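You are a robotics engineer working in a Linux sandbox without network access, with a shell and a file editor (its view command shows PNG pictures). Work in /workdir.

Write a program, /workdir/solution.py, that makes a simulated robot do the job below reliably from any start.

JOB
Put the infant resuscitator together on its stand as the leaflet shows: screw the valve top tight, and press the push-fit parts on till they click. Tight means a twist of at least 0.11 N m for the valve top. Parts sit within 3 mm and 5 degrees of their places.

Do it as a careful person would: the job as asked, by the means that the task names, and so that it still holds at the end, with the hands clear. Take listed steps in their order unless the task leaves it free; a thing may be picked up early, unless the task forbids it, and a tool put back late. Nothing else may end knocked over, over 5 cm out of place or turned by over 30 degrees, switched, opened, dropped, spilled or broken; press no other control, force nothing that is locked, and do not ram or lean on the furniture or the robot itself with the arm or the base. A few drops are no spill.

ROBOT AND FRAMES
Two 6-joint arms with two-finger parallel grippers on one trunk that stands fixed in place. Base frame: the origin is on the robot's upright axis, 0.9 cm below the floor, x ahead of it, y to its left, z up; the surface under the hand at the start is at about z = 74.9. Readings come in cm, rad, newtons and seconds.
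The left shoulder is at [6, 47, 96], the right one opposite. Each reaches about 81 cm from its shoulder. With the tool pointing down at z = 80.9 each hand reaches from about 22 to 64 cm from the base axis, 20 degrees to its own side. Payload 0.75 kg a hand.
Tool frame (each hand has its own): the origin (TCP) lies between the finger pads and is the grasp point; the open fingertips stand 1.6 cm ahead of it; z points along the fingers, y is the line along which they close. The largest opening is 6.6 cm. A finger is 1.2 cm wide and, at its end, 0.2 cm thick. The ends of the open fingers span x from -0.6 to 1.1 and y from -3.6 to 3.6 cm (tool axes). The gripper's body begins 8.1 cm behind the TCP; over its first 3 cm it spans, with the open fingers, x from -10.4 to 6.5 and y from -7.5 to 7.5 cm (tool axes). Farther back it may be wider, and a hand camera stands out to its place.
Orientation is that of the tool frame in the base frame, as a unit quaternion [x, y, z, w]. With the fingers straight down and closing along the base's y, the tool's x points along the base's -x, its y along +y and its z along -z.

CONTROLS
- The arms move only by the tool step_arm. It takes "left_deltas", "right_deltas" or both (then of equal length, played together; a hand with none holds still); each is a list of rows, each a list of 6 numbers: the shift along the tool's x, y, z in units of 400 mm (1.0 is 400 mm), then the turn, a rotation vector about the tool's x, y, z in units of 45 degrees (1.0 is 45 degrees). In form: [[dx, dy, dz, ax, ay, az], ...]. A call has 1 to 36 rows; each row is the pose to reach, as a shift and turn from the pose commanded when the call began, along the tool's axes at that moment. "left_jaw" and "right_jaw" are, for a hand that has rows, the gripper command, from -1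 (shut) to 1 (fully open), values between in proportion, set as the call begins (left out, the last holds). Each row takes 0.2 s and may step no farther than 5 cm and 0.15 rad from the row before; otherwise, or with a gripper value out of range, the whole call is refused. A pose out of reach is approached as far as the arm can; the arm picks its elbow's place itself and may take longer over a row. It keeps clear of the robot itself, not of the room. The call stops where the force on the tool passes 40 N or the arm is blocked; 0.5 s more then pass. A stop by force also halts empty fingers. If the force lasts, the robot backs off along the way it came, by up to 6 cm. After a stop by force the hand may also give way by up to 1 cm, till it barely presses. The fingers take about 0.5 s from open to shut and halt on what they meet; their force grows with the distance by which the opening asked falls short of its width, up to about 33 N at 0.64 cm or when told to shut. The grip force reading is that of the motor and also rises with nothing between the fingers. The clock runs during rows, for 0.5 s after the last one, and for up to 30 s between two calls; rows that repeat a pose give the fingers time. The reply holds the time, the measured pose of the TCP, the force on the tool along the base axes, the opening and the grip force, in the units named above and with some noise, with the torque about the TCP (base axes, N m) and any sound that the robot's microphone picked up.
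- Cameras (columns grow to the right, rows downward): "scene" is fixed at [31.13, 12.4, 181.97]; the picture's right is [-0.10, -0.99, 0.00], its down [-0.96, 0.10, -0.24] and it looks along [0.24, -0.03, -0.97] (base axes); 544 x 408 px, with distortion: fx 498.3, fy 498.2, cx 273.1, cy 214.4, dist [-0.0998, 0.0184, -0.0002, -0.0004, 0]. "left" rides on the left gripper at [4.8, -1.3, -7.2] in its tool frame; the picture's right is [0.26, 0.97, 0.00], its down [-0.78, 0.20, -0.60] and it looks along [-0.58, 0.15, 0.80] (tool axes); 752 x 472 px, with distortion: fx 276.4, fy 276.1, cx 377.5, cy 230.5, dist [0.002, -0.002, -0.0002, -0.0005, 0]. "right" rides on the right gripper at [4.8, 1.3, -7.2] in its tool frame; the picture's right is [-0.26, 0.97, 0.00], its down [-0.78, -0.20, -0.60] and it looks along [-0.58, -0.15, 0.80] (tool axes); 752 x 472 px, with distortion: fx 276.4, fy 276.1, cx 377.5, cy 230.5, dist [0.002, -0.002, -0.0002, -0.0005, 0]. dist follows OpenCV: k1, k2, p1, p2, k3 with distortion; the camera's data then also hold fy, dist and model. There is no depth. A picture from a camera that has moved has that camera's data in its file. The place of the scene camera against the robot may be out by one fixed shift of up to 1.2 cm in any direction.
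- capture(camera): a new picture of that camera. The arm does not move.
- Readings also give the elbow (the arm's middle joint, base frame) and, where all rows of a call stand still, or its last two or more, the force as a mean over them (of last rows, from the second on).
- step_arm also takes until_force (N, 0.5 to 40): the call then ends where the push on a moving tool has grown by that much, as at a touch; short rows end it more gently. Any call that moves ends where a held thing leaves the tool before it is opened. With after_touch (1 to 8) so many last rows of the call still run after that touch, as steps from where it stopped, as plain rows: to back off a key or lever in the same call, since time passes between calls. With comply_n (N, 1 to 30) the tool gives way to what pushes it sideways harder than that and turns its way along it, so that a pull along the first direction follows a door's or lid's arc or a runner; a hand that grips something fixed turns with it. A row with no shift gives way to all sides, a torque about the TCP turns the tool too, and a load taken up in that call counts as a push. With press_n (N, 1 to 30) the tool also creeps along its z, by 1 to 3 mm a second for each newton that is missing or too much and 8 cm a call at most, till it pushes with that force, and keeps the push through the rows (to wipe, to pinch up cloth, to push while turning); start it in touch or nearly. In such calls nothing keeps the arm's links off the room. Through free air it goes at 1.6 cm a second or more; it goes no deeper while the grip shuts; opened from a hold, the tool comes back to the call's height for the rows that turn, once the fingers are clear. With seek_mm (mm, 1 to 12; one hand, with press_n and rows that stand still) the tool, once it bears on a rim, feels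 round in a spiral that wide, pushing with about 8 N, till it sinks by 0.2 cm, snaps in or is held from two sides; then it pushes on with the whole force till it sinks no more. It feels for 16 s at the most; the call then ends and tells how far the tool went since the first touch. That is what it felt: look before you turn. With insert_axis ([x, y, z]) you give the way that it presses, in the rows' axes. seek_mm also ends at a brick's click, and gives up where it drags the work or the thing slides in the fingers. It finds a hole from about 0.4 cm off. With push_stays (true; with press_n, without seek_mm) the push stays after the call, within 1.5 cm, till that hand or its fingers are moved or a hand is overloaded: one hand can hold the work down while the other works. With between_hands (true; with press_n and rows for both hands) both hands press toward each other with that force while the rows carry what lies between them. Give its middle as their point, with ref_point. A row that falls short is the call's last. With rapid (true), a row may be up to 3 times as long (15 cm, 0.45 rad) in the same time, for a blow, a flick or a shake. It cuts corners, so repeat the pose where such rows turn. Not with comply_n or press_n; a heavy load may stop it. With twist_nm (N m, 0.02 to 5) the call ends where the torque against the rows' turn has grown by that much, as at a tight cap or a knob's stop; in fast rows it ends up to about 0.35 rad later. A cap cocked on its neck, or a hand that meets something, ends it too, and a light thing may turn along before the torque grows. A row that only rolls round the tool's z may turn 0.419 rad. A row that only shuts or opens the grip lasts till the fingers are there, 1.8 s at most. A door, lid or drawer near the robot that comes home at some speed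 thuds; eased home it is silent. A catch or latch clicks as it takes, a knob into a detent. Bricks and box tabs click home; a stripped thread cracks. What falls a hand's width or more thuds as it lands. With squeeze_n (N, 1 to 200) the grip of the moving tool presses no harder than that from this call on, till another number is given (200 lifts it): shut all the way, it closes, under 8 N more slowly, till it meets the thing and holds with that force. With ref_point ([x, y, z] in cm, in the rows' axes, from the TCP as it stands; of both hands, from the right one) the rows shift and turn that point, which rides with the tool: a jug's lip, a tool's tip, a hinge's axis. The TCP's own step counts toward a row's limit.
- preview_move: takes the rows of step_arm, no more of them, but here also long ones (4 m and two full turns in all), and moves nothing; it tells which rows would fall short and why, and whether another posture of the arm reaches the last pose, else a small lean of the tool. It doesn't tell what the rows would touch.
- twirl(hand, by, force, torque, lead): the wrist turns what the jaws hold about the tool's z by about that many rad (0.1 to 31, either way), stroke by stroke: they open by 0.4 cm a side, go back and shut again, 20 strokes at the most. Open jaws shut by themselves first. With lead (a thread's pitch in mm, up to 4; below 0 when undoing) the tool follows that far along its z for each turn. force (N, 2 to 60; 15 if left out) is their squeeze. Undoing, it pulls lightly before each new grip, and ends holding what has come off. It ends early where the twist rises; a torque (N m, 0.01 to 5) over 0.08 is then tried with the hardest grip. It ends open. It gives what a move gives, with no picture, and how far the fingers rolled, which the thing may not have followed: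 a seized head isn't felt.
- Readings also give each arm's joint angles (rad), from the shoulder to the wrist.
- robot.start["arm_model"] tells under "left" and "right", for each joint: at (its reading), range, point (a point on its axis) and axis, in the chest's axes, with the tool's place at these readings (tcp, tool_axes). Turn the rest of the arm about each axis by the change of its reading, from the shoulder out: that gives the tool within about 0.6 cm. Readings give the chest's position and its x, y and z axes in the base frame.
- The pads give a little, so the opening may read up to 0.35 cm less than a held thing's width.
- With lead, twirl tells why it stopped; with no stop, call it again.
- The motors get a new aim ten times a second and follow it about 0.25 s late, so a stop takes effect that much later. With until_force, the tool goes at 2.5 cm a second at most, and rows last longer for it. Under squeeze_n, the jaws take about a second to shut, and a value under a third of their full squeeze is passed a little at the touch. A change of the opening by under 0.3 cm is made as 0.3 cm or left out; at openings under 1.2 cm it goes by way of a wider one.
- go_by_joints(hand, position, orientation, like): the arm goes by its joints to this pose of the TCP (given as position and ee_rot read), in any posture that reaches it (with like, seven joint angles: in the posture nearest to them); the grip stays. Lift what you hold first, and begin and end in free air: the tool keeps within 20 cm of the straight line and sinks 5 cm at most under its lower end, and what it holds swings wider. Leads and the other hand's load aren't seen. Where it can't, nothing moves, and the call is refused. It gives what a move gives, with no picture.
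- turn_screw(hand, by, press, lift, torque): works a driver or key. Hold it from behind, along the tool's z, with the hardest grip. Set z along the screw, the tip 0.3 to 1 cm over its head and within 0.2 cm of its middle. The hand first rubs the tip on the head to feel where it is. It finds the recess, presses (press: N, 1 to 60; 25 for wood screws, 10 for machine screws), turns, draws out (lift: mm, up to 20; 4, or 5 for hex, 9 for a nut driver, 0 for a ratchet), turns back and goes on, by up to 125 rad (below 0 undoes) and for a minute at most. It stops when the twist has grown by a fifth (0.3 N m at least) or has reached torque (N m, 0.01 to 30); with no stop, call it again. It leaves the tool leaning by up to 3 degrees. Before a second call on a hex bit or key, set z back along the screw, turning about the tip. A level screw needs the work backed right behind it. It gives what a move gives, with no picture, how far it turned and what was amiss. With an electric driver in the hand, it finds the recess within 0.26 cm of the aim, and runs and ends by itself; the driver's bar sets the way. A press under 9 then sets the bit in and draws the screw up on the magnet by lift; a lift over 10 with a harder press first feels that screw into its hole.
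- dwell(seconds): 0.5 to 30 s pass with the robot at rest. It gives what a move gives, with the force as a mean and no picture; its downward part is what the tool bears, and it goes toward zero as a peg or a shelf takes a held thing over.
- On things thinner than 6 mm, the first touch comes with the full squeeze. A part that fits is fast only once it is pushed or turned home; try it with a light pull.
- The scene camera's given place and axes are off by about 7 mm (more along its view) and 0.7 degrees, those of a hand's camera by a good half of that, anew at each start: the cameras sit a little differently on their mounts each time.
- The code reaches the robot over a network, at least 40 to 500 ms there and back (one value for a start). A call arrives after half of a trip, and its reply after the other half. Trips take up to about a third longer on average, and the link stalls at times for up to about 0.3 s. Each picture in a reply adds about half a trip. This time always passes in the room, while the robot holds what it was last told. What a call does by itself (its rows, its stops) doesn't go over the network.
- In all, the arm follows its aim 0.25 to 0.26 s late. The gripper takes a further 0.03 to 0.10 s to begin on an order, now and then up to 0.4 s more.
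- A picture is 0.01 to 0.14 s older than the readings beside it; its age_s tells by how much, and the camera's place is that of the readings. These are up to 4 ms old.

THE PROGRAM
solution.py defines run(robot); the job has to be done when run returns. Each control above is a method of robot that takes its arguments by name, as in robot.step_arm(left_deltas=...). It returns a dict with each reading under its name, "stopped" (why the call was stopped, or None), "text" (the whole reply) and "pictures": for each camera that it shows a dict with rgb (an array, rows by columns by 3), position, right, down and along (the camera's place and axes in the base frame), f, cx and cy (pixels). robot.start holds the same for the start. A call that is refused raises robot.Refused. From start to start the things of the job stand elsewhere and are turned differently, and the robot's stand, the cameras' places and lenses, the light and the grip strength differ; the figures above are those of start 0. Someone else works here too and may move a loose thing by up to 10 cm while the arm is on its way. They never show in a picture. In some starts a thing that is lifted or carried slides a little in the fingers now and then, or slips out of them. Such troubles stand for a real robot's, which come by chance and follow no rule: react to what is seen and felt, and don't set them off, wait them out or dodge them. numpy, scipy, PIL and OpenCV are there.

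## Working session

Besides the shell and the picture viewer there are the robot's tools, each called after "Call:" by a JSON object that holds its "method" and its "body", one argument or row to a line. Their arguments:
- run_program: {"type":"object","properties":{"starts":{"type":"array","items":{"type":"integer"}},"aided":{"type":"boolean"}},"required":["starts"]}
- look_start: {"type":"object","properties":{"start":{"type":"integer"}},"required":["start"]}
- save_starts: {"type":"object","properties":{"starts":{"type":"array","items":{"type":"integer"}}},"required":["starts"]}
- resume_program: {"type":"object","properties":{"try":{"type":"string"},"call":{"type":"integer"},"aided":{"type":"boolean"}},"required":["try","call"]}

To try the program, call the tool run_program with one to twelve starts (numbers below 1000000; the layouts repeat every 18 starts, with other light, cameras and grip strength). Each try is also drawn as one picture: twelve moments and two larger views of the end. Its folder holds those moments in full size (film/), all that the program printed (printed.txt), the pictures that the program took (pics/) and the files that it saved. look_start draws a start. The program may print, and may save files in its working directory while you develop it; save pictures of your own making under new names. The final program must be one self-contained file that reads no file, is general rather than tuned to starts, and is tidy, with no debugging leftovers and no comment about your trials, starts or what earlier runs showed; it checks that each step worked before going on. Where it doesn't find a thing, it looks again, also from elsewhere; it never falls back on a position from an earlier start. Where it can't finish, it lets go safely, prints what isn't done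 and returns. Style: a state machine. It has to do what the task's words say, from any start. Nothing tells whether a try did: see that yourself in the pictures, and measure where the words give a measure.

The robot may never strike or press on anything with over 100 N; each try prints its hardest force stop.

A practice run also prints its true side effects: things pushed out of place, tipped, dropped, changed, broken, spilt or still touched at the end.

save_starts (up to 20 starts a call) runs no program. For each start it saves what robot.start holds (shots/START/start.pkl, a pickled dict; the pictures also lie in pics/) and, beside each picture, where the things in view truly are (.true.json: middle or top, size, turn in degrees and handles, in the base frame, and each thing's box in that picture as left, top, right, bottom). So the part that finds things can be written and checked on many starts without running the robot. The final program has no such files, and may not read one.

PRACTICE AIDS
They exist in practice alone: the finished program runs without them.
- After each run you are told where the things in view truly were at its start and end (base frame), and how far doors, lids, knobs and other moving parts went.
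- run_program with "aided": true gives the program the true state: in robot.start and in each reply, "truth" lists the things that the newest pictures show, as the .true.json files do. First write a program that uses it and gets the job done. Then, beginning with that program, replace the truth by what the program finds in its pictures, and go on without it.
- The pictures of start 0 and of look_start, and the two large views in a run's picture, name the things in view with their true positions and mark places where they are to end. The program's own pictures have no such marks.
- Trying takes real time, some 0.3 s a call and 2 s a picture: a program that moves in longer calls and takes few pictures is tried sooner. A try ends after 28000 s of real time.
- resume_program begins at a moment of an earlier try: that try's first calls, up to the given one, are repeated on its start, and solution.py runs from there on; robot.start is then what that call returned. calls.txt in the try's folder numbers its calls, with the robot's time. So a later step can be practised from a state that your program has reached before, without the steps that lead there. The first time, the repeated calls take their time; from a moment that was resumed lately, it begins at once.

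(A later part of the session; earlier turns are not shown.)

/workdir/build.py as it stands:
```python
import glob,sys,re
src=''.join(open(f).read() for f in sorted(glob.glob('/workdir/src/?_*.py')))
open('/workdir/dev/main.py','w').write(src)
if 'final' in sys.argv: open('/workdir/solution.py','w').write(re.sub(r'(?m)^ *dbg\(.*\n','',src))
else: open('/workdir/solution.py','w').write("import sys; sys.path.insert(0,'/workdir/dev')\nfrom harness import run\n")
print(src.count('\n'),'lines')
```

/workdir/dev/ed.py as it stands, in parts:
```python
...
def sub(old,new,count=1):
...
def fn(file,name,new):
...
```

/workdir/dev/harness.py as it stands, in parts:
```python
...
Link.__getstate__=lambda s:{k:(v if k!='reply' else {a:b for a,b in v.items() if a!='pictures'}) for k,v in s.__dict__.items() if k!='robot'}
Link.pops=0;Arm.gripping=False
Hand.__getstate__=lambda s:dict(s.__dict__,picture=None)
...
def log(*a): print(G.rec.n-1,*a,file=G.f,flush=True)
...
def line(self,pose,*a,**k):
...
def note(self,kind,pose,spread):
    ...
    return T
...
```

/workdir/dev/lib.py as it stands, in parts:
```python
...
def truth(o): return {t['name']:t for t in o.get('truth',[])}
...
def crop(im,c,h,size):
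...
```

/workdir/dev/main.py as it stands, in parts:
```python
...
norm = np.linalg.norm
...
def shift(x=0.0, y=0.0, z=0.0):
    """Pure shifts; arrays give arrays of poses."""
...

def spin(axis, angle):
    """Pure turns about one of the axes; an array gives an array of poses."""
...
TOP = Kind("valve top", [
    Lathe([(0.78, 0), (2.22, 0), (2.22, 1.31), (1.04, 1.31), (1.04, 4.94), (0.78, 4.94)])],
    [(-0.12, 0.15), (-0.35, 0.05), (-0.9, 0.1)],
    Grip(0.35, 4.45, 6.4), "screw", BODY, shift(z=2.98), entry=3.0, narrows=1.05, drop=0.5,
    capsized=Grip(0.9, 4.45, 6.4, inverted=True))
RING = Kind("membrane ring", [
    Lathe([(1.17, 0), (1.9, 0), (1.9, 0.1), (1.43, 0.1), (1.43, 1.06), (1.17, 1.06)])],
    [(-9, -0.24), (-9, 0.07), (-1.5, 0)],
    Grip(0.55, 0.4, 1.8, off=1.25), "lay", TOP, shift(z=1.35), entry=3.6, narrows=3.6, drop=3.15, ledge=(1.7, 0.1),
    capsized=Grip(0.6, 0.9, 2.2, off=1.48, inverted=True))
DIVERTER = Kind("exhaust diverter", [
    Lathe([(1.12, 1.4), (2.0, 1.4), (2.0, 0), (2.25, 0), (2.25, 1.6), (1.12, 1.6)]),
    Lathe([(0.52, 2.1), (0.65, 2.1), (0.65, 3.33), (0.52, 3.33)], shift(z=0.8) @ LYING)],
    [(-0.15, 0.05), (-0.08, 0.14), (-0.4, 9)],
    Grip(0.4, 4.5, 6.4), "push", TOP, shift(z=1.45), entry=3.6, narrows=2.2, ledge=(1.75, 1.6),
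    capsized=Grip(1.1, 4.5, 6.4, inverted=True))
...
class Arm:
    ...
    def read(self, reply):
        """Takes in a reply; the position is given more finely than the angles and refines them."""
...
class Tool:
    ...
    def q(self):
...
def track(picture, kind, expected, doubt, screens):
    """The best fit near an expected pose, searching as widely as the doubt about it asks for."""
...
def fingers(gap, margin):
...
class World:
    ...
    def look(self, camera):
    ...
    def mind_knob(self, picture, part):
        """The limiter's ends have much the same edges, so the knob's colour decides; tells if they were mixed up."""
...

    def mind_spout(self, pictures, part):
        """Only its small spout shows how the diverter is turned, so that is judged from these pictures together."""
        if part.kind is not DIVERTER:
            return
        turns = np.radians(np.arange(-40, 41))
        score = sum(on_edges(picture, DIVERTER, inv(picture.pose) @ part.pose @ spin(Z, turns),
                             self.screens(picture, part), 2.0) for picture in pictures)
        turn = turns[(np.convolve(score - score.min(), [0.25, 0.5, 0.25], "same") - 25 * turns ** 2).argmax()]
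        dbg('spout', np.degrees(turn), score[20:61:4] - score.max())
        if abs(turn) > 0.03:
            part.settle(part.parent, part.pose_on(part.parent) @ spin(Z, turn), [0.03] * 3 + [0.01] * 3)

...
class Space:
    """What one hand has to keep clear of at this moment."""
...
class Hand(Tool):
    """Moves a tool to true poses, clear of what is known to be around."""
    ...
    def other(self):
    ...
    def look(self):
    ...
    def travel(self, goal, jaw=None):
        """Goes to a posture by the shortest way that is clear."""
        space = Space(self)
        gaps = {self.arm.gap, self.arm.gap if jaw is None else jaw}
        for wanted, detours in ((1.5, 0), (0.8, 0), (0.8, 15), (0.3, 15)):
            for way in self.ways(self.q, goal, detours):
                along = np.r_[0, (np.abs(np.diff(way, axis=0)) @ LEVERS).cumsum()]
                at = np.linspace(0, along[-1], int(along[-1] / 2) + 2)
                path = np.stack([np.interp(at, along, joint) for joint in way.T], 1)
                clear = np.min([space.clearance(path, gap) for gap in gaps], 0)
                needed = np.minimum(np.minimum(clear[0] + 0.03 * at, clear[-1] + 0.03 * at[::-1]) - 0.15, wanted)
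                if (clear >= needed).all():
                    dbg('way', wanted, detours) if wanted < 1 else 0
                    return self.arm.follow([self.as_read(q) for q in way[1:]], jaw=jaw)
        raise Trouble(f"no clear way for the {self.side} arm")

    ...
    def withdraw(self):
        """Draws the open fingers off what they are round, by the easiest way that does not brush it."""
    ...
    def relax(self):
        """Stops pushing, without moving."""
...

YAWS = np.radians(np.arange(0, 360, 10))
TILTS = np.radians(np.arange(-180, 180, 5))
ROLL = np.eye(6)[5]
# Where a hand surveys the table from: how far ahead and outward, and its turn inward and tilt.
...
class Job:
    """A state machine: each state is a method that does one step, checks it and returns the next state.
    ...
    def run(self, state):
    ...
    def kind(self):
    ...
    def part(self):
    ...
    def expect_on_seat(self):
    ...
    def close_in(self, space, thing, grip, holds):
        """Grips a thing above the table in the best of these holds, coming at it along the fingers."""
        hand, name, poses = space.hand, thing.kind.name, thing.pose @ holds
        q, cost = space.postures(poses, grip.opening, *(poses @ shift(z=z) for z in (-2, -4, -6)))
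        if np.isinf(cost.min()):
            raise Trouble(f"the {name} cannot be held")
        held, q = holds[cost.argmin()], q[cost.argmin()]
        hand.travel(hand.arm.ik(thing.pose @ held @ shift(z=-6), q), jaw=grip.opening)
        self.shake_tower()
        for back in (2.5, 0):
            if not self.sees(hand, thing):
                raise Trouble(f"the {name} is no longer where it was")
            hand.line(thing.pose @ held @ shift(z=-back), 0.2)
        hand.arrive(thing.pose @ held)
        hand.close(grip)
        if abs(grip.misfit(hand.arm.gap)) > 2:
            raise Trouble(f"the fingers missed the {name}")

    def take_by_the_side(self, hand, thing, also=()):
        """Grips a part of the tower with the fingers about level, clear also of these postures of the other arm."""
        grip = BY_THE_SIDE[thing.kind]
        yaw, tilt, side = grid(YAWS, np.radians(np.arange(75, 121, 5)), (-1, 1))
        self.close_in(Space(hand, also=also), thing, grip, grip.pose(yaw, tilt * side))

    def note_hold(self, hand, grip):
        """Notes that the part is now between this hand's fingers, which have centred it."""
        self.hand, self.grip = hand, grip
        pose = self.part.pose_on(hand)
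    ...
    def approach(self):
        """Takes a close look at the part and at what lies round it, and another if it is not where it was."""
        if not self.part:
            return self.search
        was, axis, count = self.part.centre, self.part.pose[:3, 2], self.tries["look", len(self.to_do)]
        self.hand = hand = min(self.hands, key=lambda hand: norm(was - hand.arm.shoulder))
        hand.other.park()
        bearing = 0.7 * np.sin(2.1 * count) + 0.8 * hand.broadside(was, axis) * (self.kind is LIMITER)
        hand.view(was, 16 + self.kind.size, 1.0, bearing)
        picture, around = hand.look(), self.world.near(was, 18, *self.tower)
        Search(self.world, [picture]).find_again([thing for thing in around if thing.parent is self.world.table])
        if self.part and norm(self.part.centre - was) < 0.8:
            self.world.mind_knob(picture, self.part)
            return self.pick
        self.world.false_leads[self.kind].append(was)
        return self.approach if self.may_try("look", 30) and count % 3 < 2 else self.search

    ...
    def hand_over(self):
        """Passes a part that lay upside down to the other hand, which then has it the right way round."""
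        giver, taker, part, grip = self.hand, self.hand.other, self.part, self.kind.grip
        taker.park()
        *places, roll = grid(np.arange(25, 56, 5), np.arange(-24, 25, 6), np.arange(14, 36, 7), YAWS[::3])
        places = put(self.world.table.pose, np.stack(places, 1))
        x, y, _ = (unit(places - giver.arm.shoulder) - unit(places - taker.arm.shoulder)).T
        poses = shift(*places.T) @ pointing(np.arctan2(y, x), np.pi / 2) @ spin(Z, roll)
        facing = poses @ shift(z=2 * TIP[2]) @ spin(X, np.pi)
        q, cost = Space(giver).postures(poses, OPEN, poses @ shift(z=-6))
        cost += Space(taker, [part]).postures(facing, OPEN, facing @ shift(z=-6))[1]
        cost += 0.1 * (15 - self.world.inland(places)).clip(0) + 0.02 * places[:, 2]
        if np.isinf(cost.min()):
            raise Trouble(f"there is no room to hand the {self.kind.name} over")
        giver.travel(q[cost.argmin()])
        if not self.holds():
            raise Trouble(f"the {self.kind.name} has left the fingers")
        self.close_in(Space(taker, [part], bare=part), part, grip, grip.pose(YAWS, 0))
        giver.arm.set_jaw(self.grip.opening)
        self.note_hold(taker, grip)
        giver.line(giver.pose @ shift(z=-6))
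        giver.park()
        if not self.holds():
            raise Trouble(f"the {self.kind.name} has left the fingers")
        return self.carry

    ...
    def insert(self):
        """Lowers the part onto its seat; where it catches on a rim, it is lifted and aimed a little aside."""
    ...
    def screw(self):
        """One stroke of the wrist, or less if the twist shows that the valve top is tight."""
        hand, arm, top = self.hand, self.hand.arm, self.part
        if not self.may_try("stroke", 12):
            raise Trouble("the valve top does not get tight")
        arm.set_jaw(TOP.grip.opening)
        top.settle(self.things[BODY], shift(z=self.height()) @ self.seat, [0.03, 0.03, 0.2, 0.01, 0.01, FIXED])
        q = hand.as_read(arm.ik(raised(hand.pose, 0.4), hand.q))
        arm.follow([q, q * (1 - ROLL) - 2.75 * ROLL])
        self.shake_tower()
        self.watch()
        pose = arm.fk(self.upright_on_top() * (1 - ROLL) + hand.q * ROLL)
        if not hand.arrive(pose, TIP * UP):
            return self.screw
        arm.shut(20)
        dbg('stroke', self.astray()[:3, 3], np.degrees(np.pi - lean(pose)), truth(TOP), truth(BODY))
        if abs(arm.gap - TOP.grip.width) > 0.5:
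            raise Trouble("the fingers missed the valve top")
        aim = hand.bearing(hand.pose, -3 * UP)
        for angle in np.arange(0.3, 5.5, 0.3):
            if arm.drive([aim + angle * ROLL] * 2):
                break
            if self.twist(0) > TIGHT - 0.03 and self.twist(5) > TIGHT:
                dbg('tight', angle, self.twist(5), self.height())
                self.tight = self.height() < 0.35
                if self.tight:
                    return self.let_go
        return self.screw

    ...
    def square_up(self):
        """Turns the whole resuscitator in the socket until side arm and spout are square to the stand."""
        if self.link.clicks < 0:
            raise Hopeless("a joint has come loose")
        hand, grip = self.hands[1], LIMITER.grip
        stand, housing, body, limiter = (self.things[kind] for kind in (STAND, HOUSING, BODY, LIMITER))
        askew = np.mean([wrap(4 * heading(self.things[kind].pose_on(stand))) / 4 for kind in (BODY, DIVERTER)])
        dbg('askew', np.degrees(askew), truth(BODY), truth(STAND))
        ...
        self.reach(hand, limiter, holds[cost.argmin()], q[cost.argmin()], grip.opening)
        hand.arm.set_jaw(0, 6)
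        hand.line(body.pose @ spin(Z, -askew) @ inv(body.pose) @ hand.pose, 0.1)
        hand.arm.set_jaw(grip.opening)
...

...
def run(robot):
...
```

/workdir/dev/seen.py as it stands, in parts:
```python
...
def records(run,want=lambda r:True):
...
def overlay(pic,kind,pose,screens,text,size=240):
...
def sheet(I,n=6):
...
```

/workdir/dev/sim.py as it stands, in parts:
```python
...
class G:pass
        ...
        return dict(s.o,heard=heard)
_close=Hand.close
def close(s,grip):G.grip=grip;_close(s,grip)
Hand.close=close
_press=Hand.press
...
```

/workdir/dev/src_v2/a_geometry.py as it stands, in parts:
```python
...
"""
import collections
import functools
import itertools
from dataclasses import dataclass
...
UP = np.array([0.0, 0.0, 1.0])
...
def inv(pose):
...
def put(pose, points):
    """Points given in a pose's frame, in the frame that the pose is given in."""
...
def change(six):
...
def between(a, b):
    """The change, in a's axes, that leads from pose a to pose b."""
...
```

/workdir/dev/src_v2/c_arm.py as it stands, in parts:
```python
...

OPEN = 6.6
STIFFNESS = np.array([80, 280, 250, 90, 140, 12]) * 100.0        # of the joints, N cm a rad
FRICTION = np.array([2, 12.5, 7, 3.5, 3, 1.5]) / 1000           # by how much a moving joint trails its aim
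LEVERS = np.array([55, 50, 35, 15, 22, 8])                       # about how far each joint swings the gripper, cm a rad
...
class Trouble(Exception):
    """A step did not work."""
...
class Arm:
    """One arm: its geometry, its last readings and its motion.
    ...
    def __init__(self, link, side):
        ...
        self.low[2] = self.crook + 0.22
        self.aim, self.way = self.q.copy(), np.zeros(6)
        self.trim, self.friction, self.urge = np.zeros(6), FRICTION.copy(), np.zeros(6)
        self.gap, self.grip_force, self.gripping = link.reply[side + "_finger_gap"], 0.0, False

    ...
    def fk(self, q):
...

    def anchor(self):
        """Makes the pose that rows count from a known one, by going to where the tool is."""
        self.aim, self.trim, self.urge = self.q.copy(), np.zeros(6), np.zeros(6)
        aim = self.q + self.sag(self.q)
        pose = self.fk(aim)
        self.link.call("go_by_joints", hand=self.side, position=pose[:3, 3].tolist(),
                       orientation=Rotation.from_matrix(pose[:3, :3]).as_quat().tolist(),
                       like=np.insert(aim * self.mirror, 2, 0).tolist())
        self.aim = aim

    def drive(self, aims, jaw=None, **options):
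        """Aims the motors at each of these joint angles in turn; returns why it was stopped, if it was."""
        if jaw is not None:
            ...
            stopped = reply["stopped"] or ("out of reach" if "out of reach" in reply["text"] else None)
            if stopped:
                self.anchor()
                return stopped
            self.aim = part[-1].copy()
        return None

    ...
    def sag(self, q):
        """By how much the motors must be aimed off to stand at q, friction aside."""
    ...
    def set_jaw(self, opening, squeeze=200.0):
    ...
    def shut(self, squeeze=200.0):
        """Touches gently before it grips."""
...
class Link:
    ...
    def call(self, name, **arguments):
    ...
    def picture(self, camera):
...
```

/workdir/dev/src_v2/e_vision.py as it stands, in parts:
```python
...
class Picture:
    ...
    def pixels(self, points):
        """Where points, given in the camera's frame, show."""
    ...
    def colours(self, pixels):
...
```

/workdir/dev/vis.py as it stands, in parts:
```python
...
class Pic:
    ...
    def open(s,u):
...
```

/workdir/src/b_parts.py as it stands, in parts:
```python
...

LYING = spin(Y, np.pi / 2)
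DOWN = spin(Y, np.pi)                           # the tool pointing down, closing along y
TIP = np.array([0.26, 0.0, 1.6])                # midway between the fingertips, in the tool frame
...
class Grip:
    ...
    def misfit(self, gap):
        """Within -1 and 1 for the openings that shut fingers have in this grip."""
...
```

```bash
cd /workdir; grep -E "^(793|799) +line" runs/041_start189/log.txt | cut -c1-200; ls runs/038_start14*/log.pkl runs/039_start16*/log.pkl runs/041*/log.pkl 2>/dev/null | wc -l; cat > dev/flipq.py <<'EOF'
from seen import *
import os,multiprocessing as mp
OVER=shift(z=1.6)@spin(X,np.pi)
def one(run):
    L=open(f'/workdir/runs/{run}/log.txt').read().split('\n');tilt={}
    for l in L:
        if ' see ' in l and 'exhaust diverter' in l and '/' in l.split()[-1]: tilt[int(l.split()[0])]=[float(x) for x in l.split()[-1].split('/')]
    out=[];cnt=collections.Counter();ims=[]
    for pic,r in records(run,lambda r:r['kind']=='exhaust diverter' and r['state'] in('approach','pick','align') and r['share']>.5 and r['q']>.3 and norm(r['pose'][:3,3])<24):
        if r['n'] not in tilt or r['off']>1.5: continue
        wrong=abs(tilt[r['n']][0]-tilt[r['n']][1])>120;key=(r['state'],r['held'],wrong,norm(r['pose'][:3,3])<11);cnt[key]+=1
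        if cnt[key]>2: continue
        d=np.diag([.15]*3+[.03]*3)**2
        a,b=(track(pic,DIVERTER,p,d,r['scr']) for p in (r['pose'],r['pose']@OVER))
        out.append((key,a.quality,b.quality,run,r['n']))
        if r['state']=='pick' and cnt[key]==1 and run[-3:] in('184','187'): ims+=[overlay(pic,DIVERTER,f.pose,r['scr'],'%s %d wrong %d %.2f'%(run[-3:],r['n'],wrong,f.quality)) for f in (a,b)]
    return out,ims
if __name__=='__main__':
    runs=[os.path.basename(os.path.dirname(p)) for p in sorted(glob.glob('/workdir/runs/041*/log.pkl')+glob.glob('/workdir/runs/038*/log.pkl'))]
    R=mp.Pool(2).map(one,runs);O=sum((r[0] for r in R),[]);sheet(sum((r[1] for r in R),[]),8)
    for key in sorted({o[0] for o in O}):
        D=np.array([o[2]-o[1] for o in O if o[0]==key]);print(key,len(D),'flip-cur',np.percentile(D,[0,10,50,90,100]))
EOF
cd dev; OMP_NUM_THREADS=1 timeout 570 python flipq.py
```

```text
793    line right miss [0.01 0.09 0.09] q [0.91 0.68 0.74 0.04 1.73 1.8 ] dq [ -1.6   9.6 -20.    6.2  13.4  -2.9] lean 2
799    line right miss [0.02 0.08 0.14] q [0.86 0.72 0.53 0.05 1.9  1.76] dq [ -1.5   4.8 -13.6   6.    5.9   1.8] lean 2
28
('align', False, False, np.False_) 34 flip-cur [-0.19 -0.18 -0.11 -0.07 -0.06]
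('align', True, False, np.False_) 22 flip-cur [-0.25 -0.06 -0.02 -0.    0.01]
('align', True, False, np.True_) 36 flip-cur [-0.27 -0.26 -0.21 -0.18 -0.11]
('align', True, True, np.False_) 10 flip-cur [-0.02  0.1   0.2   0.24  0.26]
('align', True, True, np.True_) 8 flip-cur [-0.07 -0.07 -0.04  0.12  0.14]
('approach', False, False, np.False_) 34 flip-cur [-0.3  -0.29 -0.27 -0.21 -0.12]
('approach', False, True, np.False_) 6 flip-cur [-0.01 -0.    0.02  0.04  0.05]
('pick', False, False, np.False_) 48 flip-cur [-0.35 -0.33 -0.26 -0.17 -0.13]
('pick', False, False, np.True_) 1 flip-cur [0.03 0.03 0.03 0.03 0.03]
('pick', False, True, np.False_) 10 flip-cur [-0.06 -0.05 -0.04 -0.01 -0.01]
('pick', True, False, np.False_) 2 flip-cur [-0.23 -0.22 -0.22 -0.21 -0.21]
('pick', True, False, np.True_) 26 flip-cur [-0.29 -0.26 -0.24 -0.17 -0.04]
('pick', True, True, np.False_) 4 flip-cur [-0.05 -0.04  0.    0.13  0.18]
('pick', True, True, np.True_) 5 flip-cur [-0.06 -0.06 -0.04  0.13  0.15]
```

View /workdir/view/a.png

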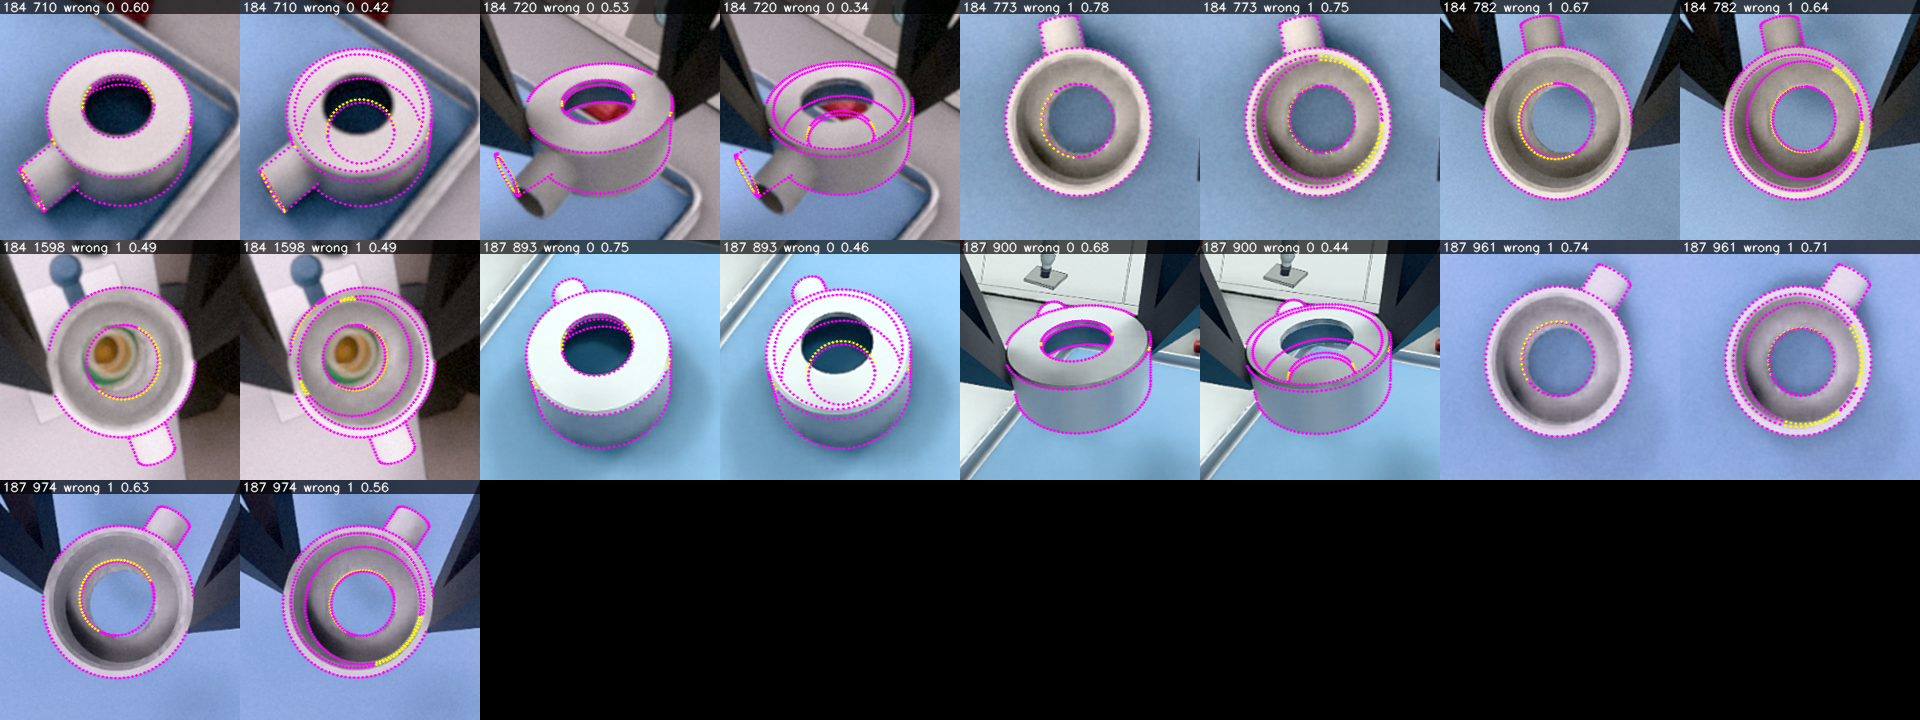

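```bash
cd /workdir; grep -n "def colours" -A4 src/e_vision.py; python - <<'EOF'
s=open('/workdir/dev/flipq.py').read()
s=s.replace("        out.append((key,a.quality,b.quality,run,r['n']))","""        ring=spin(Z,YAWS)[:,:3,0]
        rim,inner=(np.log(pic.colours(pic.pixels(put(r['pose'],rr*ring+1.6*UP))[None]).mean(2)+5) for rr in (2.1,1.7))
        out.append((key,0,np.median(rim-inner) if tilt[r['n']][0]<60 else np.nan,run,r['n']))""")
s=s.replace("        a,b=(track(pic,DIVERTER,p,d,r['scr']) for p in (r['pose'],r['pose']@OVER))\n","").replace("if r['state']=='pick' and cnt","if 0 and cnt").replace(";sheet(sum((r[1] for r in R),[]),8)","").replace("np.percentile","np.nanpercentile").replace("glob.glob('/workdir/runs/038*/log.pkl')","glob.glob('/workdir/runs/03[89]*/log.pkl')")
open('/workdir/dev/flipq2.py','w').write(s)
EOF
cd dev; OMP_NUM_THREADS=1 timeout 570 python flipq2.py 2>&1 | grep -v Warn
```

```text
79:    def colours(self, pixels):
80-        return cv2.remap(self.rgb, pixels.astype(np.float32), None, cv2.INTER_CUBIC, borderMode=cv2.BORDER_REPLICATE)
81-
82-    def tints(self, pixels):
83-        return tint(self.colours(pixels)) - self.white
  return _nanquantile_unchecked(
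('align', False, False, np.False_) 44 flip-cur [-0.02 -0.01  0.    0.01  0.02]
('align', True, False, np.False_) 26 flip-cur [-0.08 -0.05 -0.02  0.02  0.02]
('align', True, False, np.True_) 46 flip-cur [-0.11 -0.05 -0.02  0.    0.01]
('align', True, True, np.False_) 10 flip-cur [0.   0.06 0.44 0.51 0.68]
('align', True, True, np.True_) 8 flip-cur [-0.07  0.15  0.45  0.49  0.49]
('approach', False, False, np.False_) 49 flip-cur [-0.02 -0.01  0.    0.01  0.01]
('approach', False, True, np.False_) 6 flip-cur [0.51 0.54 0.66 0.83 0.83]
('pick', False, False, np.False_) 60 flip-cur [-0.02 -0.01  0.    0.01  0.01]
('pick', False, False, np.True_) 1 flip-cur [nan nan nan nan nan]
('pick', False, True, np.False_) 10 flip-cur [0.65 0.67 0.77 0.8  0.85]
('pick', True, False, np.False_) 2 flip-cur [-0. -0. -0.  0.  0.]
('pick', True, False, np.True_) 33 flip-cur [-0.08 -0.06 -0.02 -0.    0.01]
('pick', True, True, np.False_) 4 flip-cur [0.4  0.4  0.48 0.63 0.66]
('pick', True, True, np.True_) 5 flip-cur [0.16 0.2  0.44 0.62 0.7 ]
```

```bash
cd /workdir; cat > /tmp/e4.py <<'EOF'
import sys;sys.path.insert(0,'/workdir/dev')
from ed import *
sub('''    def mind_spout(self, pictures, part):
''','''    def mind_hollow(self, picture, part):
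        """The diverter has the same outline either way up; if it is darker inside its rim, it lies upside down."""
        if part.kind is not DIVERTER or abs(part.pose[2, 2]) < 0.85:
            return
        upright = part.pose[2, 2] > 0
        rim, inside = (put(part.pose @ spin(Z, YAWS), np.array([radius, 0, 1.6 * upright])) for radius in (2.1, 1.7))
        rim, inside = picture.colours(picture.pixels(put(inv(picture.pose), np.array([rim, inside])))).mean(2) + 5
        dbg('hollow', np.median(rim / inside))
        if (np.median(rim / inside) > 1.2) == upright:
            self.note(DIVERTER, part.pose @ shift(z=1.6) @ spin(X, np.pi), 0.2)

    def mind_spout(self, pictures, part):
''')
sub('''            self.world.mind_knob(picture, self.part)
            return self.pick
''','''            self.world.mind_knob(picture, self.part)
            self.world.mind_hollow(picture, self.part)
            return self.pick
''')
sub('''YAWS = np.radians(np.arange(0, 360, 10))
TILTS''','TILTS')
sub('''LYING = spin(Y, np.pi / 2)
''','''YAWS = np.radians(np.arange(0, 360, 10))
LYING = spin(Y, np.pi / 2)
''')
fn('c','anchor','''
    def anchor(self):
        """Makes the pose that rows count from a known one, by going to where the tool is, unless that is refused."""
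        self.trim, self.urge, self.anchored = np.zeros(6), np.zeros(6), False
        aim = self.q + self.sag(self.q)
        pose = self.fk(aim)
        with contextlib.suppress(Trouble):
            self.link.call("go_by_joints", hand=self.side, position=pose[:3, 3].tolist(),
                           orientation=Rotation.from_matrix(pose[:3, :3]).as_quat().tolist(),
                           like=np.insert(aim * self.mirror, 2, 0).tolist())
            self.aim, self.anchored = aim, True
''')
sub('''            if stopped:
                self.anchor()
''','''            if stopped:
                self.aim = self.q.copy()
                self.anchor()
''')
sub('''        self.aim, self.way = self.q.copy(), np.zeros(6)
''','''        self.aim, self.way, self.anchored = self.q.copy(), np.zeros(6), False
''')
sub('''        space = Space(self)
        gaps =''','''        if not self.arm.anchored:
            self.arm.anchor()
        space = Space(self)
        gaps =''')
sub('import collections\n','import collections\nimport contextlib\n')
sub("Link.pops=0;","Link.pops=0;Arm.anchored=True;")
fn('f','close','''
    def touch(self, grip):
        """Shuts the fingers gently; in a pinch they first come near the wall, so as not to fling the part."""
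        if grip.off:
            self.arm.set_jaw(grip.width + 0.05)
        self.arm.set_jaw(0, GENTLY)
''')
fn('c','shut','')
sub('''OPEN = 6.6
''','''OPEN = 6.6
GENTLY = 6                                                       # the squeeze of a first touch, N
''')
sub('''        hand.close(grip)
        if abs(grip.misfit(hand.arm.gap)) > 2:
            raise Trouble(f"the fingers missed the {name}")
''','''        hand.touch(grip)
''')
sub('''        """Grips a thing above the table in the best of these holds, coming at it along the fingers."""''',
'''        """Shuts the fingers gently on a thing above the table, in the best of these holds, coming along them."""''')
sub('''grip.pose(yaw, tilt * side))
''','''grip.pose(yaw, tilt * side))
        hand.arm.set_jaw(0)
        if abs(grip.misfit(hand.arm.gap)) > 2:
            raise Trouble(f"the fingers missed the {thing.kind.name}")
''')
sub('''        hand.close(grip)
''','''        hand.touch(grip)
        hand.arm.set_jaw(0)
''')
sub('''        giver.arm.set_jaw(self.grip.opening)
''','''        if abs(grip.misfit(taker.arm.gap)) > 2 or taker.arm.gap < 0.15:
            raise Trouble(f"the fingers missed the {self.kind.name}")
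        giver.arm.set_jaw(self.grip.opening)
        taker.arm.set_jaw(0)
''')
sub('''        arm.shut(20)
''','''        hand.touch(TOP.grip)
        arm.set_jaw(0, 20)
''')
sub('''        hand.arm.set_jaw(0, 6)
''','''        hand.touch(grip)
''')
EOF
python /tmp/e4.py; grep -n "shut(\|\.close(" src/*.py; sed -i 's/_close=Hand.close/_close=Hand.touch/; s/^Hand.close=close/Hand.touch=close/' dev/sim.py; sed -n 58,62p src/a_geometry.py; grep -n "def set_jaw" -A10 src/c_arm.py; python build.py
cat > dev/cfg.py <<'EOF'
from harness import *
RESUME=('041_start189',796,'release')
def stop(job,name): return name=='check'
def shot(j,name):
    p=j.hand.other.look();c=p.pixels(put(inv(p.pose),put(j.things[TOP].pose,4*UP)));im,M=lib.crop((255*(p.rgb/255)**.75).astype(np.uint8),c,75,400);G.ims.append(im[::-1,::-1,::-1]);log('shot',name,main.truth(RING));cv2.imwrite('/workdir/view/a.png',np.hstack(G.ims))
G.ims=[]
def release(self):
    h=self.hand;shot(self,'before');h.relax();shot(self,'relaxed');h.arm.set_jaw(1.8);shot(self,'open');self.expect_on_seat()
    l=Hand.line;got=[];Hand.line=lambda s,p,*a,**k:got.append(p);h.withdraw();Hand.line=l;d=between(h.pose,got[0]);log('way',d);P=h.pose
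    for s in (.25,1):h.line(P@change(s*d));shot(self,s)
    return self.check
Job.release=release
EOF
```

```text
def put(pose, points):
    """Points given in a pose's frame, in the frame that the pose is given in."""
    return np.asarray(points, float) @ pose[:3, :3].T + pose[:3, 3]

167:    def set_jaw(self, opening, squeeze=200.0):
168-        stopped = self.drive([self.aim] * (5 if squeeze >= 30 else 12), jaw=opening, squeeze_n=squeeze)
169-        if stopped:
170-            self.drive([self.aim] * 8, jaw=opening, squeeze_n=squeeze)
171-
172-class Link:
173-    """The calls to the robot; keeps both arms' readings up to date and counts the clicks that are heard."""
174-
175-    def __init__(self, robot):
176-        self.robot, self.reply, self.clicks, self.pops = robot, robot.start, 0, 0
177-        self.arms = [Arm(self, "left"), Arm(self, "right")]
2521 lines
```

Call:
{"method": "resume_program", "body": {
  "try": "041_start189",
  "call": 796,
  "aided": true
}}

```text
start 189: the program ran to its end; ended at 1804 s after 9 calls; force stops 2, the hardest at 40 N; side effects: none; picture: runs/042_start189/film.png
truly, at the start (base frame, cm): resuscitator stand middle [47.0, -4.0, 75.3], turned -5.0 degrees; intake housing middle [32.3, 28.0, 77.3], turned 20.0 degrees; intake disc middle [47.9, 33.0, 74.9], turned -79.0 degrees; lip valve middle [22.9, -12.2, 74.7], turned -11.0 degrees; membrane ring middle [29.7, -33.5, 74.8], turned 8.0 degrees; resuscitator bag middle [63.8, 14.5, 76.6], turned 156.0 degrees; valve body middle [43.6, 23.0, 76.3], turned -87.0 degrees; valve top middle [30.1, -21.9, 76.8], turned 12.0 degrees; exhaust diverter middle [38.9, -20.2, 75.1], turned -14.0 degrees; face mask middle [38.6, -41.8, 75.5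], turned -29.0 degrees; pressure limiter middle [44.8, -34.9, 74.5], turned 136.0 degrees; valve parts tray middle [33.2, -26.9, 74.2], turned -100.0 degrees; bag parts tray middle [42.6, 28.9, 74.2], turned -114.0 degrees; resuscitator leaflet middle [67.0, -25.9, 86.8], turned -96.0 degrees
truly, at the end (base frame, cm):
```

```bash
cd /workdir; cut -c1-170 runs/042_start189/log.txt; grep -E "force on the tool|blocked" -B3 runs/041_start189/log.txt | cut -c1-200
```

```text
796 STATE release membrane ring t 1793 cpu 0
797 shot before membrane ring [37.8, -3.6, 98.3] yaw -82 tilt 1
799 shot relaxed membrane ring [37.8, -3.6, 98.3] yaw -82 tilt 1
800    jaw right (1.8,) gap 1.78 force 0.0
801 shot open membrane ring [38.3, -3.1, 98.3] yaw -81 tilt 1
801 way [-2.25  0.   -3.9   0.    0.    0.  ]
802   !! ['heard: thud']
802    line right miss [0.09 0.12 0.24] q [0.9  0.69 0.69 0.04 1.77 1.79] dq [ -0.7   2.2 -12.1   1.9   2.   -0.2] lean 2
803 shot 0.25 membrane ring [58.4, -2.2, 74.2] yaw -82 tilt 174
804    line right miss [0.02 0.09 0.05] q [0.87 0.73 0.52 0.04 1.9  1.76] dq [  0.2   7.9 -16.2   1.9   7.9  -0.2] lean 2
805 shot 1 membrane ring [58.4, -2.2, 74.2] yaw -82 tilt 174
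805 STATE check membrane ring t 1803 cpu 0
805 END cpu 0
673    see right membrane ring q 0.74 sh 0.67 d 13 moved [ 0.02  0.   -0.01] err [ 0.68 -0.12  0.1 ] tilt 0.0/0
674    line right miss [-0.12 -0.11 -0.1 ] q [ 0.48  0.51  2.03 -0.03  1.04 -0.04] dq [-1.2  2.   3.4 -0.6 -1.7 -1.1] lean 25
678    jaw right (0.45,) gap 0.45 force 0.9
679   !! ['stopped in row 1 (right hand): the force on the tool passed its limit at 40 N (the readings are from after the stop); the commanded pose is now the measured one']
--
744    line left miss [ 0.22 -0.16  0.07] q [-0.58  0.63  1.67 -0.    0.83  0.08] dq [-0.3  2.  -7.3 -0.5 -0.5  3.3] lean 0
746    line left miss [-0.  -0.  -0.1] q [-0.58  0.63  1.68  0.    0.82  0.07] dq [-0.2  1.7  1.2  0.4 -4.2 -6.8] lean 0
747    jaw left (0.9500000000000001,) gap 1.01 force 0.1
748   !! ['stopped in row 1 (left hand): the force on the tool passed its limit at 40 N (the readings are from after the stop); the commanded pose is now the measured one']
```

View /workdir/view/a.png

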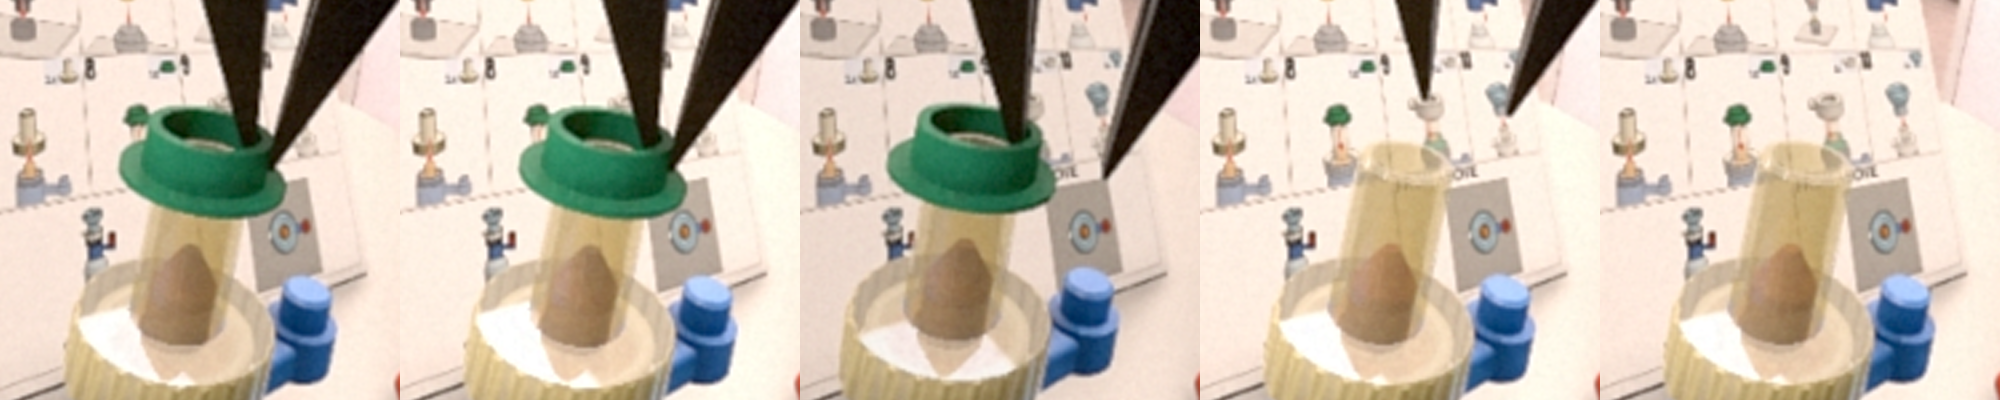

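```bash
cd /workdir; for d in runs/03[23589]_start* runs/041*; do awk '/STATE/{s=$3" "$4} s=="pick membrane"||s=="hand_over membrane"{if(/jaw .*\(0, 6\)/)a=$(NF-2); if(/jaw .*\(0, 200/)printf "%s/%s ",a,$(NF-2)}' $d/log.txt; done; echo; grep -h "CHECK membrane" runs/03[23589]_start*/log.txt runs/041*/log.txt | awk '{print $6}' | sort | uniq -c; grep -c "STATE press_home membrane" runs/03[23589]_start*/log.txt runs/041*/log.txt | grep -v ":0"
cat > dev/cfg.py <<'EOF'
from harness import *
RESUME=('041_start189',796,'release')
def stop(job,name): return name=='check'
def shot(j,name):
    p=j.hand.other.look();c=p.pixels(put(inv(p.pose),put(j.things[TOP].pose,4*UP)));im,M=lib.crop((255*(p.rgb/255)**.75).astype(np.uint8),c,75,300);G.ims.append(im[::-1,::-1,::-1]);print('shot',name,main.truth(RING),main.truth(TOP),j.hand.arm.gap);cv2.imwrite('/workdir/view/a.png',np.hstack(G.ims))
G.ims=[]
def release(self):
    h=self.hand;h.relax();shot(self,'relaxed')
    exec(open('/workdir/dev/exp.py').read())
    return self.check
Job.release=release
EOF
cat > dev/exp.py <<'EOF'
h.arm.set_jaw(0,2);shot(self,'light')
h.arm.set_jaw(0.6,2);shot(self,'0.6')
h.arm.set_jaw(1.3,2);shot(self,'1.3')
h.arm.set_jaw(1.8);shot(self,'1.8')
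EOF
```

```text
0.3/0.26 0.26/0.23 0.3/0.26 0.38/0.34 0.35/0.31 0.31/0.27 0.34/0.3 0.37/0.33 0.35/0.3 0.34/0.3 0.43/0.4 0.3/0.25 0.35/0.31 0.29/0.26 0.38/0.35 0.38/0.32 0.39/0.34 0.36/0.31 0.34/0.31 0.4/0.36 0.38/0.32 0.34/0.3 0.28/0.24 0.38/0.34 0.36/0.31 0.34/0.27 0.36/0.31 0.36/0.34 0.37/0.32 0.33/0.31 0.34/0.3 0.35/0.32 0.36/0.32 0.37/0.32 0.33/0.29 0.38/0.35 0.36/0.32 0.28/0.23 0.36/0.32 0.34/0.3 0.34/0.31 0.35/0.31 0.36/0.32 0.37/0.33 0.29/0.26 0.36/0.34 0.28/0.23 0.34/0.31 0.35/0.33 1.05/1.0 1.0/1.0 0.95/0.93 1.0/0.97 0.97/0.95 0.93/0.88 1.05/1.0 0.32/0.29 0.97/0.93 0.91/0.91 0.99/0.97 1.03/0.99 0.8/0.8 0.82/0.82 1.01/0.97 0.84/0.84 1.04/1.01 0.35/0.3 0.34/0.3 0.34/0.32 0.34/0.29 0.35/0.3 0.36/0.31 0.4/0.38 0.3/0.25 0.38/0.34 0.32/0.29 0.36/0.31 0.39/0.34 0.81/0.81 0.31/0.28 0.35/0.32 0.83/0.83 0.32/0.29 0.29/0.21 0.83/0.81 0.34/0.29 0.08/0.08 0.35/0.27 0.82/0.82 0.31/0.27 0.35/0.31 0.38/0.32 0.88/0.88 0.32/0.28 0.88/0.88 0.35/0.28 0.24/0.17 0.34/0.29 0.21/0.18 0.81/0.81 0.34/0.29 0.4/0.33 0.38/0.35 0.81/0.81 0.32/0.27 0.38/0.35 0.81/0.81 0.35/0.3 0.38/0.32 0.35/0.31 0.82/0.82 0.31/0.27 
      6 False
     66 True
runs/041_start192/log.txt:1
```

Call:
{"method": "resume_program", "body": {
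  "try": "041_start189",
  "call": 796,
  "aided": true
}}

```text
start 189: the program ran to its end; ended at 1808 s after 10 calls; force stops 0; side effects: none; picture: runs/043_start189/film.png
truly, at the start (base frame, cm): resuscitator stand middle [47.0, -4.0, 75.3], turned -5.0 degrees; intake housing middle [32.3, 28.0, 77.3], turned 20.0 degrees; intake disc middle [47.9, 33.0, 74.9], turned -79.0 degrees; lip valve middle [22.9, -12.2, 74.7], turned -11.0 degrees; membrane ring middle [29.7, -33.5, 74.8], turned 8.0 degrees; resuscitator bag middle [63.8, 14.5, 76.6], turned 156.0 degrees; valve body middle [43.6, 23.0, 76.3], turned -87.0 degrees; valve top middle [30.1, -21.9, 76.8], turned 12.0 degrees; exhaust diverter middle [38.9, -20.2, 75.1], turned -14.0 degrees; face mask middle [38.6, -41.8, 75.5], turned -29.0 degrees; pressure limiter middle [44.8, -34.9, 74.5], turned 136.0 degrees; valve parts tray middle [33.2, -26.9, 74.2], turned -100.0 degrees; bag parts tray middle [42.6, 28.9, 74.2], turned -114.0 degrees; resuscitator leaflet middle [67.0, -25.9, 86.8], turned -96.0 degrees
truly, at the end (base frame, cm): resuscitator stand middle [37.9, -3.7, 75.3], turned -1.0 degrees; intake housing middle [37.9, -3.7, 77.8], turned 89.0 degrees; lip valve middle [37.8, -3.8, 94.8], turned -94.0 degrees; membrane ring middle [37.8, -3.7, 97.8], turned -86.0 degrees; resuscitator bag middle [37.9, -3.7, 84.8], turned -132.0 degrees; valve body middle [37.8, -5.7, 92.1], turned -92.0 degrees; valve top middle [37.9, -3.7, 95.6], turned -116.0 degrees; exhaust diverter middle [38.9, -20.2, 75.1], turned -14.0 degrees; face mask middle [38.6, -41.8, 75.5], turned -29.0 degrees; pressure limiter middle [44.8, -34.9, 74.5], turned 136.0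 degrees; valve parts tray middle [33.2, -26.9, 74.2], turned -100.0 degrees; resuscitator leaflet middle [67.0, -25.9, 86.8], turned -96.0 degrees; bag parts tray middle [42.6, 28.9, 74.2], turned -114.0 degrees
shot relaxed membrane ring [37.8, -3.6, 98.3] yaw -82 tilt 1 valve top [37.8, -3.7, 95.6] yaw -116 tilt 0 0.28
shot light membrane ring [37.8, -3.5, 98.5] yaw -81 tilt 1 valve top [37.8, -3.7, 95.6] yaw -116 tilt 0 0.35
shot 0.6 membrane ring [37.8, -3.7, 97.8] yaw -86 tilt 16 valve top [37.9, -3.7, 95.6] yaw -116 tilt 0 0.66
shot 1.3 membrane ring [37.8, -3.7, 97.8] yaw -86 tilt 16 valve top [37.9, -3.7, 95.6] yaw -116 tilt 0 1.29
shot 1.8 membrane ring [37.8, -3.7, 97.8] yaw -86 tilt 16 valve top [37.9, -3.7, 95.6] yaw -116 tilt 0 1.78
```

View /workdir/view/a.png

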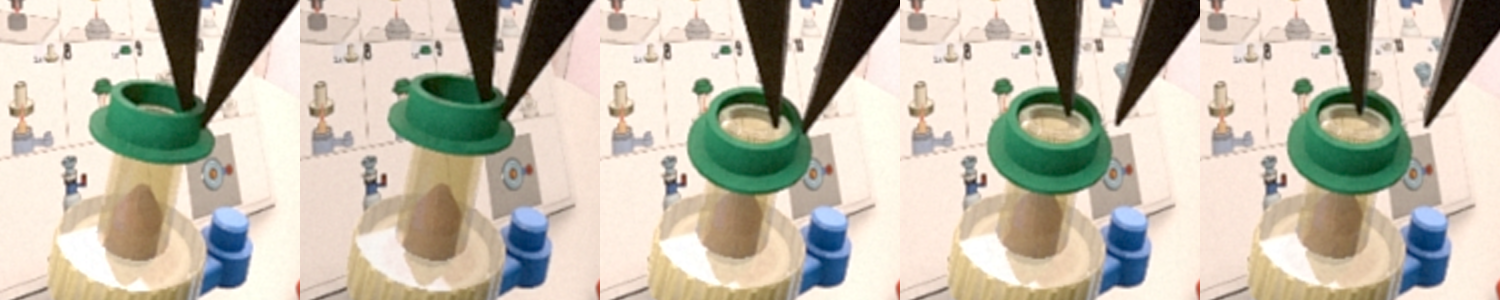

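```bash
cd /workdir; grep -H "CHECK membrane ring False" runs/03[23589]_start*/log.txt runs/041*/log.txt | cut -c1-190; awk '$1>=700 && $1<=750' runs/041_start192/log.txt | grep -E "STATE|CHECK|jaw|seen" | cut -c1-170
```

```text
runs/039_start160/log.txt:865    dbg CHECK membrane ring False False [-0. -0. -0.] 0.0 -0.0 membrane ring [51.9, -36.2, 75.1] yaw 163 tilt 180
runs/039_start160/log.txt:902    dbg CHECK membrane ring False False [-0. -0. -0.] 0.0 -0.0 membrane ring [51.9, -36.2, 75.1] yaw 163 tilt 180
runs/039_start160/log.txt:938    dbg CHECK membrane ring False False [-0. -0. -0.] 0.0 -0.0 membrane ring [51.9, -36.2, 75.1] yaw 163 tilt 180
runs/039_start167/log.txt:974    dbg CHECK membrane ring False False [-0. -0. -0.] 0.0 -0.0 membrane ring [33.9, -19.9, 74.6] yaw -2 tilt 39
runs/039_start167/log.txt:1088    dbg CHECK membrane ring False False [-0. -0. -0.] 0.0 -0.0 membrane ring [33.9, -19.9, 74.6] yaw -2 tilt 39
runs/041_start189/log.txt:805    dbg CHECK membrane ring False False [-0.  0. -0.] 0.0 0.0 membrane ring [49.5, -0.9, 74.0] yaw -161 tilt 180
706 STATE insert membrane ring t 1540 cpu 181
725    dbg seen [0.05 0.   3.24] 0.95
725 STATE release membrane ring t 1566 cpu 182
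727    jaw right (1.8,) gap 1.82 force 0.0
728 STATE check membrane ring t 1575 cpu 182
733    dbg CHECK membrane ring True False [-0.01 -0.15  2.57] 12.42 0.58 membrane ring [37.6, 3.3, 97.3] yaw -84 tilt 12
733 STATE press_home membrane ring t 1584 cpu 183
747 STATE check membrane ring t 1617 cpu 184
749    dbg CHECK membrane ring True False [ 0.04 -0.09  0.05] 0.61 0.0 membrane ring [37.6, 3.3, 94.7] yaw -89 tilt 0
749 STATE sight_side_arm exhaust diverter t 1617 cpu 185
```

```bash
cd /workdir; cat > dev/exp.py <<'EOF'
h.arm.set_jaw(0,6);shot(self,'light')
h.arm.set_jaw(1.8);shot(self,'1.8')
EOF
```

```text
(no output)
```

Call:
{"method": "resume_program", "body": {
  "try": "041_start189",
  "call": 796,
  "aided": true
}}

```text
start 189: the program ran to its end; ended at 1801 s after 6 calls; force stops 0; side effects: none; picture: runs/044_start189/film.png
truly, at the start (base frame, cm): resuscitator stand middle [47.0, -4.0, 75.3], turned -5.0 degrees; intake housing middle [32.3, 28.0, 77.3], turned 20.0 degrees; intake disc middle [47.9, 33.0, 74.9], turned -79.0 degrees; lip valve middle [22.9, -12.2, 74.7], turned -11.0 degrees; membrane ring middle [29.7, -33.5, 74.8], turned 8.0 degrees; resuscitator bag middle [63.8, 14.5, 76.6], turned 156.0 degrees; valve body middle [43.6, 23.0, 76.3], turned -87.0 degrees; valve top middle [30.1, -21.9, 76.8], turned 12.0 degrees; exhaust diverter middle [38.9, -20.2, 75.1], turned -14.0 degrees; face mask middle [38.6, -41.8, 75.5], turned -29.0 degrees; pressure limiter middle [44.8, -34.9, 74.5], turned 136.0 degrees; valve parts tray middle [33.2, -26.9, 74.2], turned -100.0 degrees; bag parts tray middle [42.6, 28.9, 74.2], turned -114.0 degrees; resuscitator leaflet middle [67.0, -25.9, 86.8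], turned -96.0 degrees
truly, at the end (base frame, cm): resuscitator stand middle [37.9, -3.7, 75.3], turned -1.0 degrees; intake housing middle [37.9, -3.7, 77.8], turned 89.0 degrees; lip valve middle [37.6, -4.0, 94.8], turned -94.0 degrees; membrane ring middle [37.6, -4.0, 95.1], turned -89.0 degrees; resuscitator bag middle [37.8, -3.8, 84.8], turned -131.0 degrees; valve body middle [37.6, -5.9, 92.1], turned -91.0 degrees; valve top middle [37.6, -4.0, 95.6], turned -115.0 degrees; exhaust diverter middle [38.9, -20.2, 75.1], turned -14.0 degrees; face mask middle [38.6, -41.8, 75.5], turned -29.0 degrees; pressure limiter middle [44.8, -34.9, 74.5], turned 136.0 degrees; valve parts tray middle [33.2, -26.9, 74.2], turned -100.0 degrees; resuscitator leaflet middle [67.0, -25.9, 86.8], turned -96.0 degrees; bag parts tray middle [42.6, 28.9, 74.2], turned -114.0 degrees
shot relaxed membrane ring [37.8, -3.6, 98.3] yaw -82 tilt 1 valve top [37.8, -3.7, 95.6] yaw -116 tilt 0 0.28
shot light membrane ring [37.7, -3.5, 98.3] yaw -81 tilt 1 valve top [37.8, -3.6, 95.6] yaw -116 tilt 0 0.32
shot 1.8 membrane ring [38.1, -3.5, 95.1] yaw -89 tilt 1 valve top [38.1, -3.5, 95.6] yaw -115 tilt 1 1.82
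```

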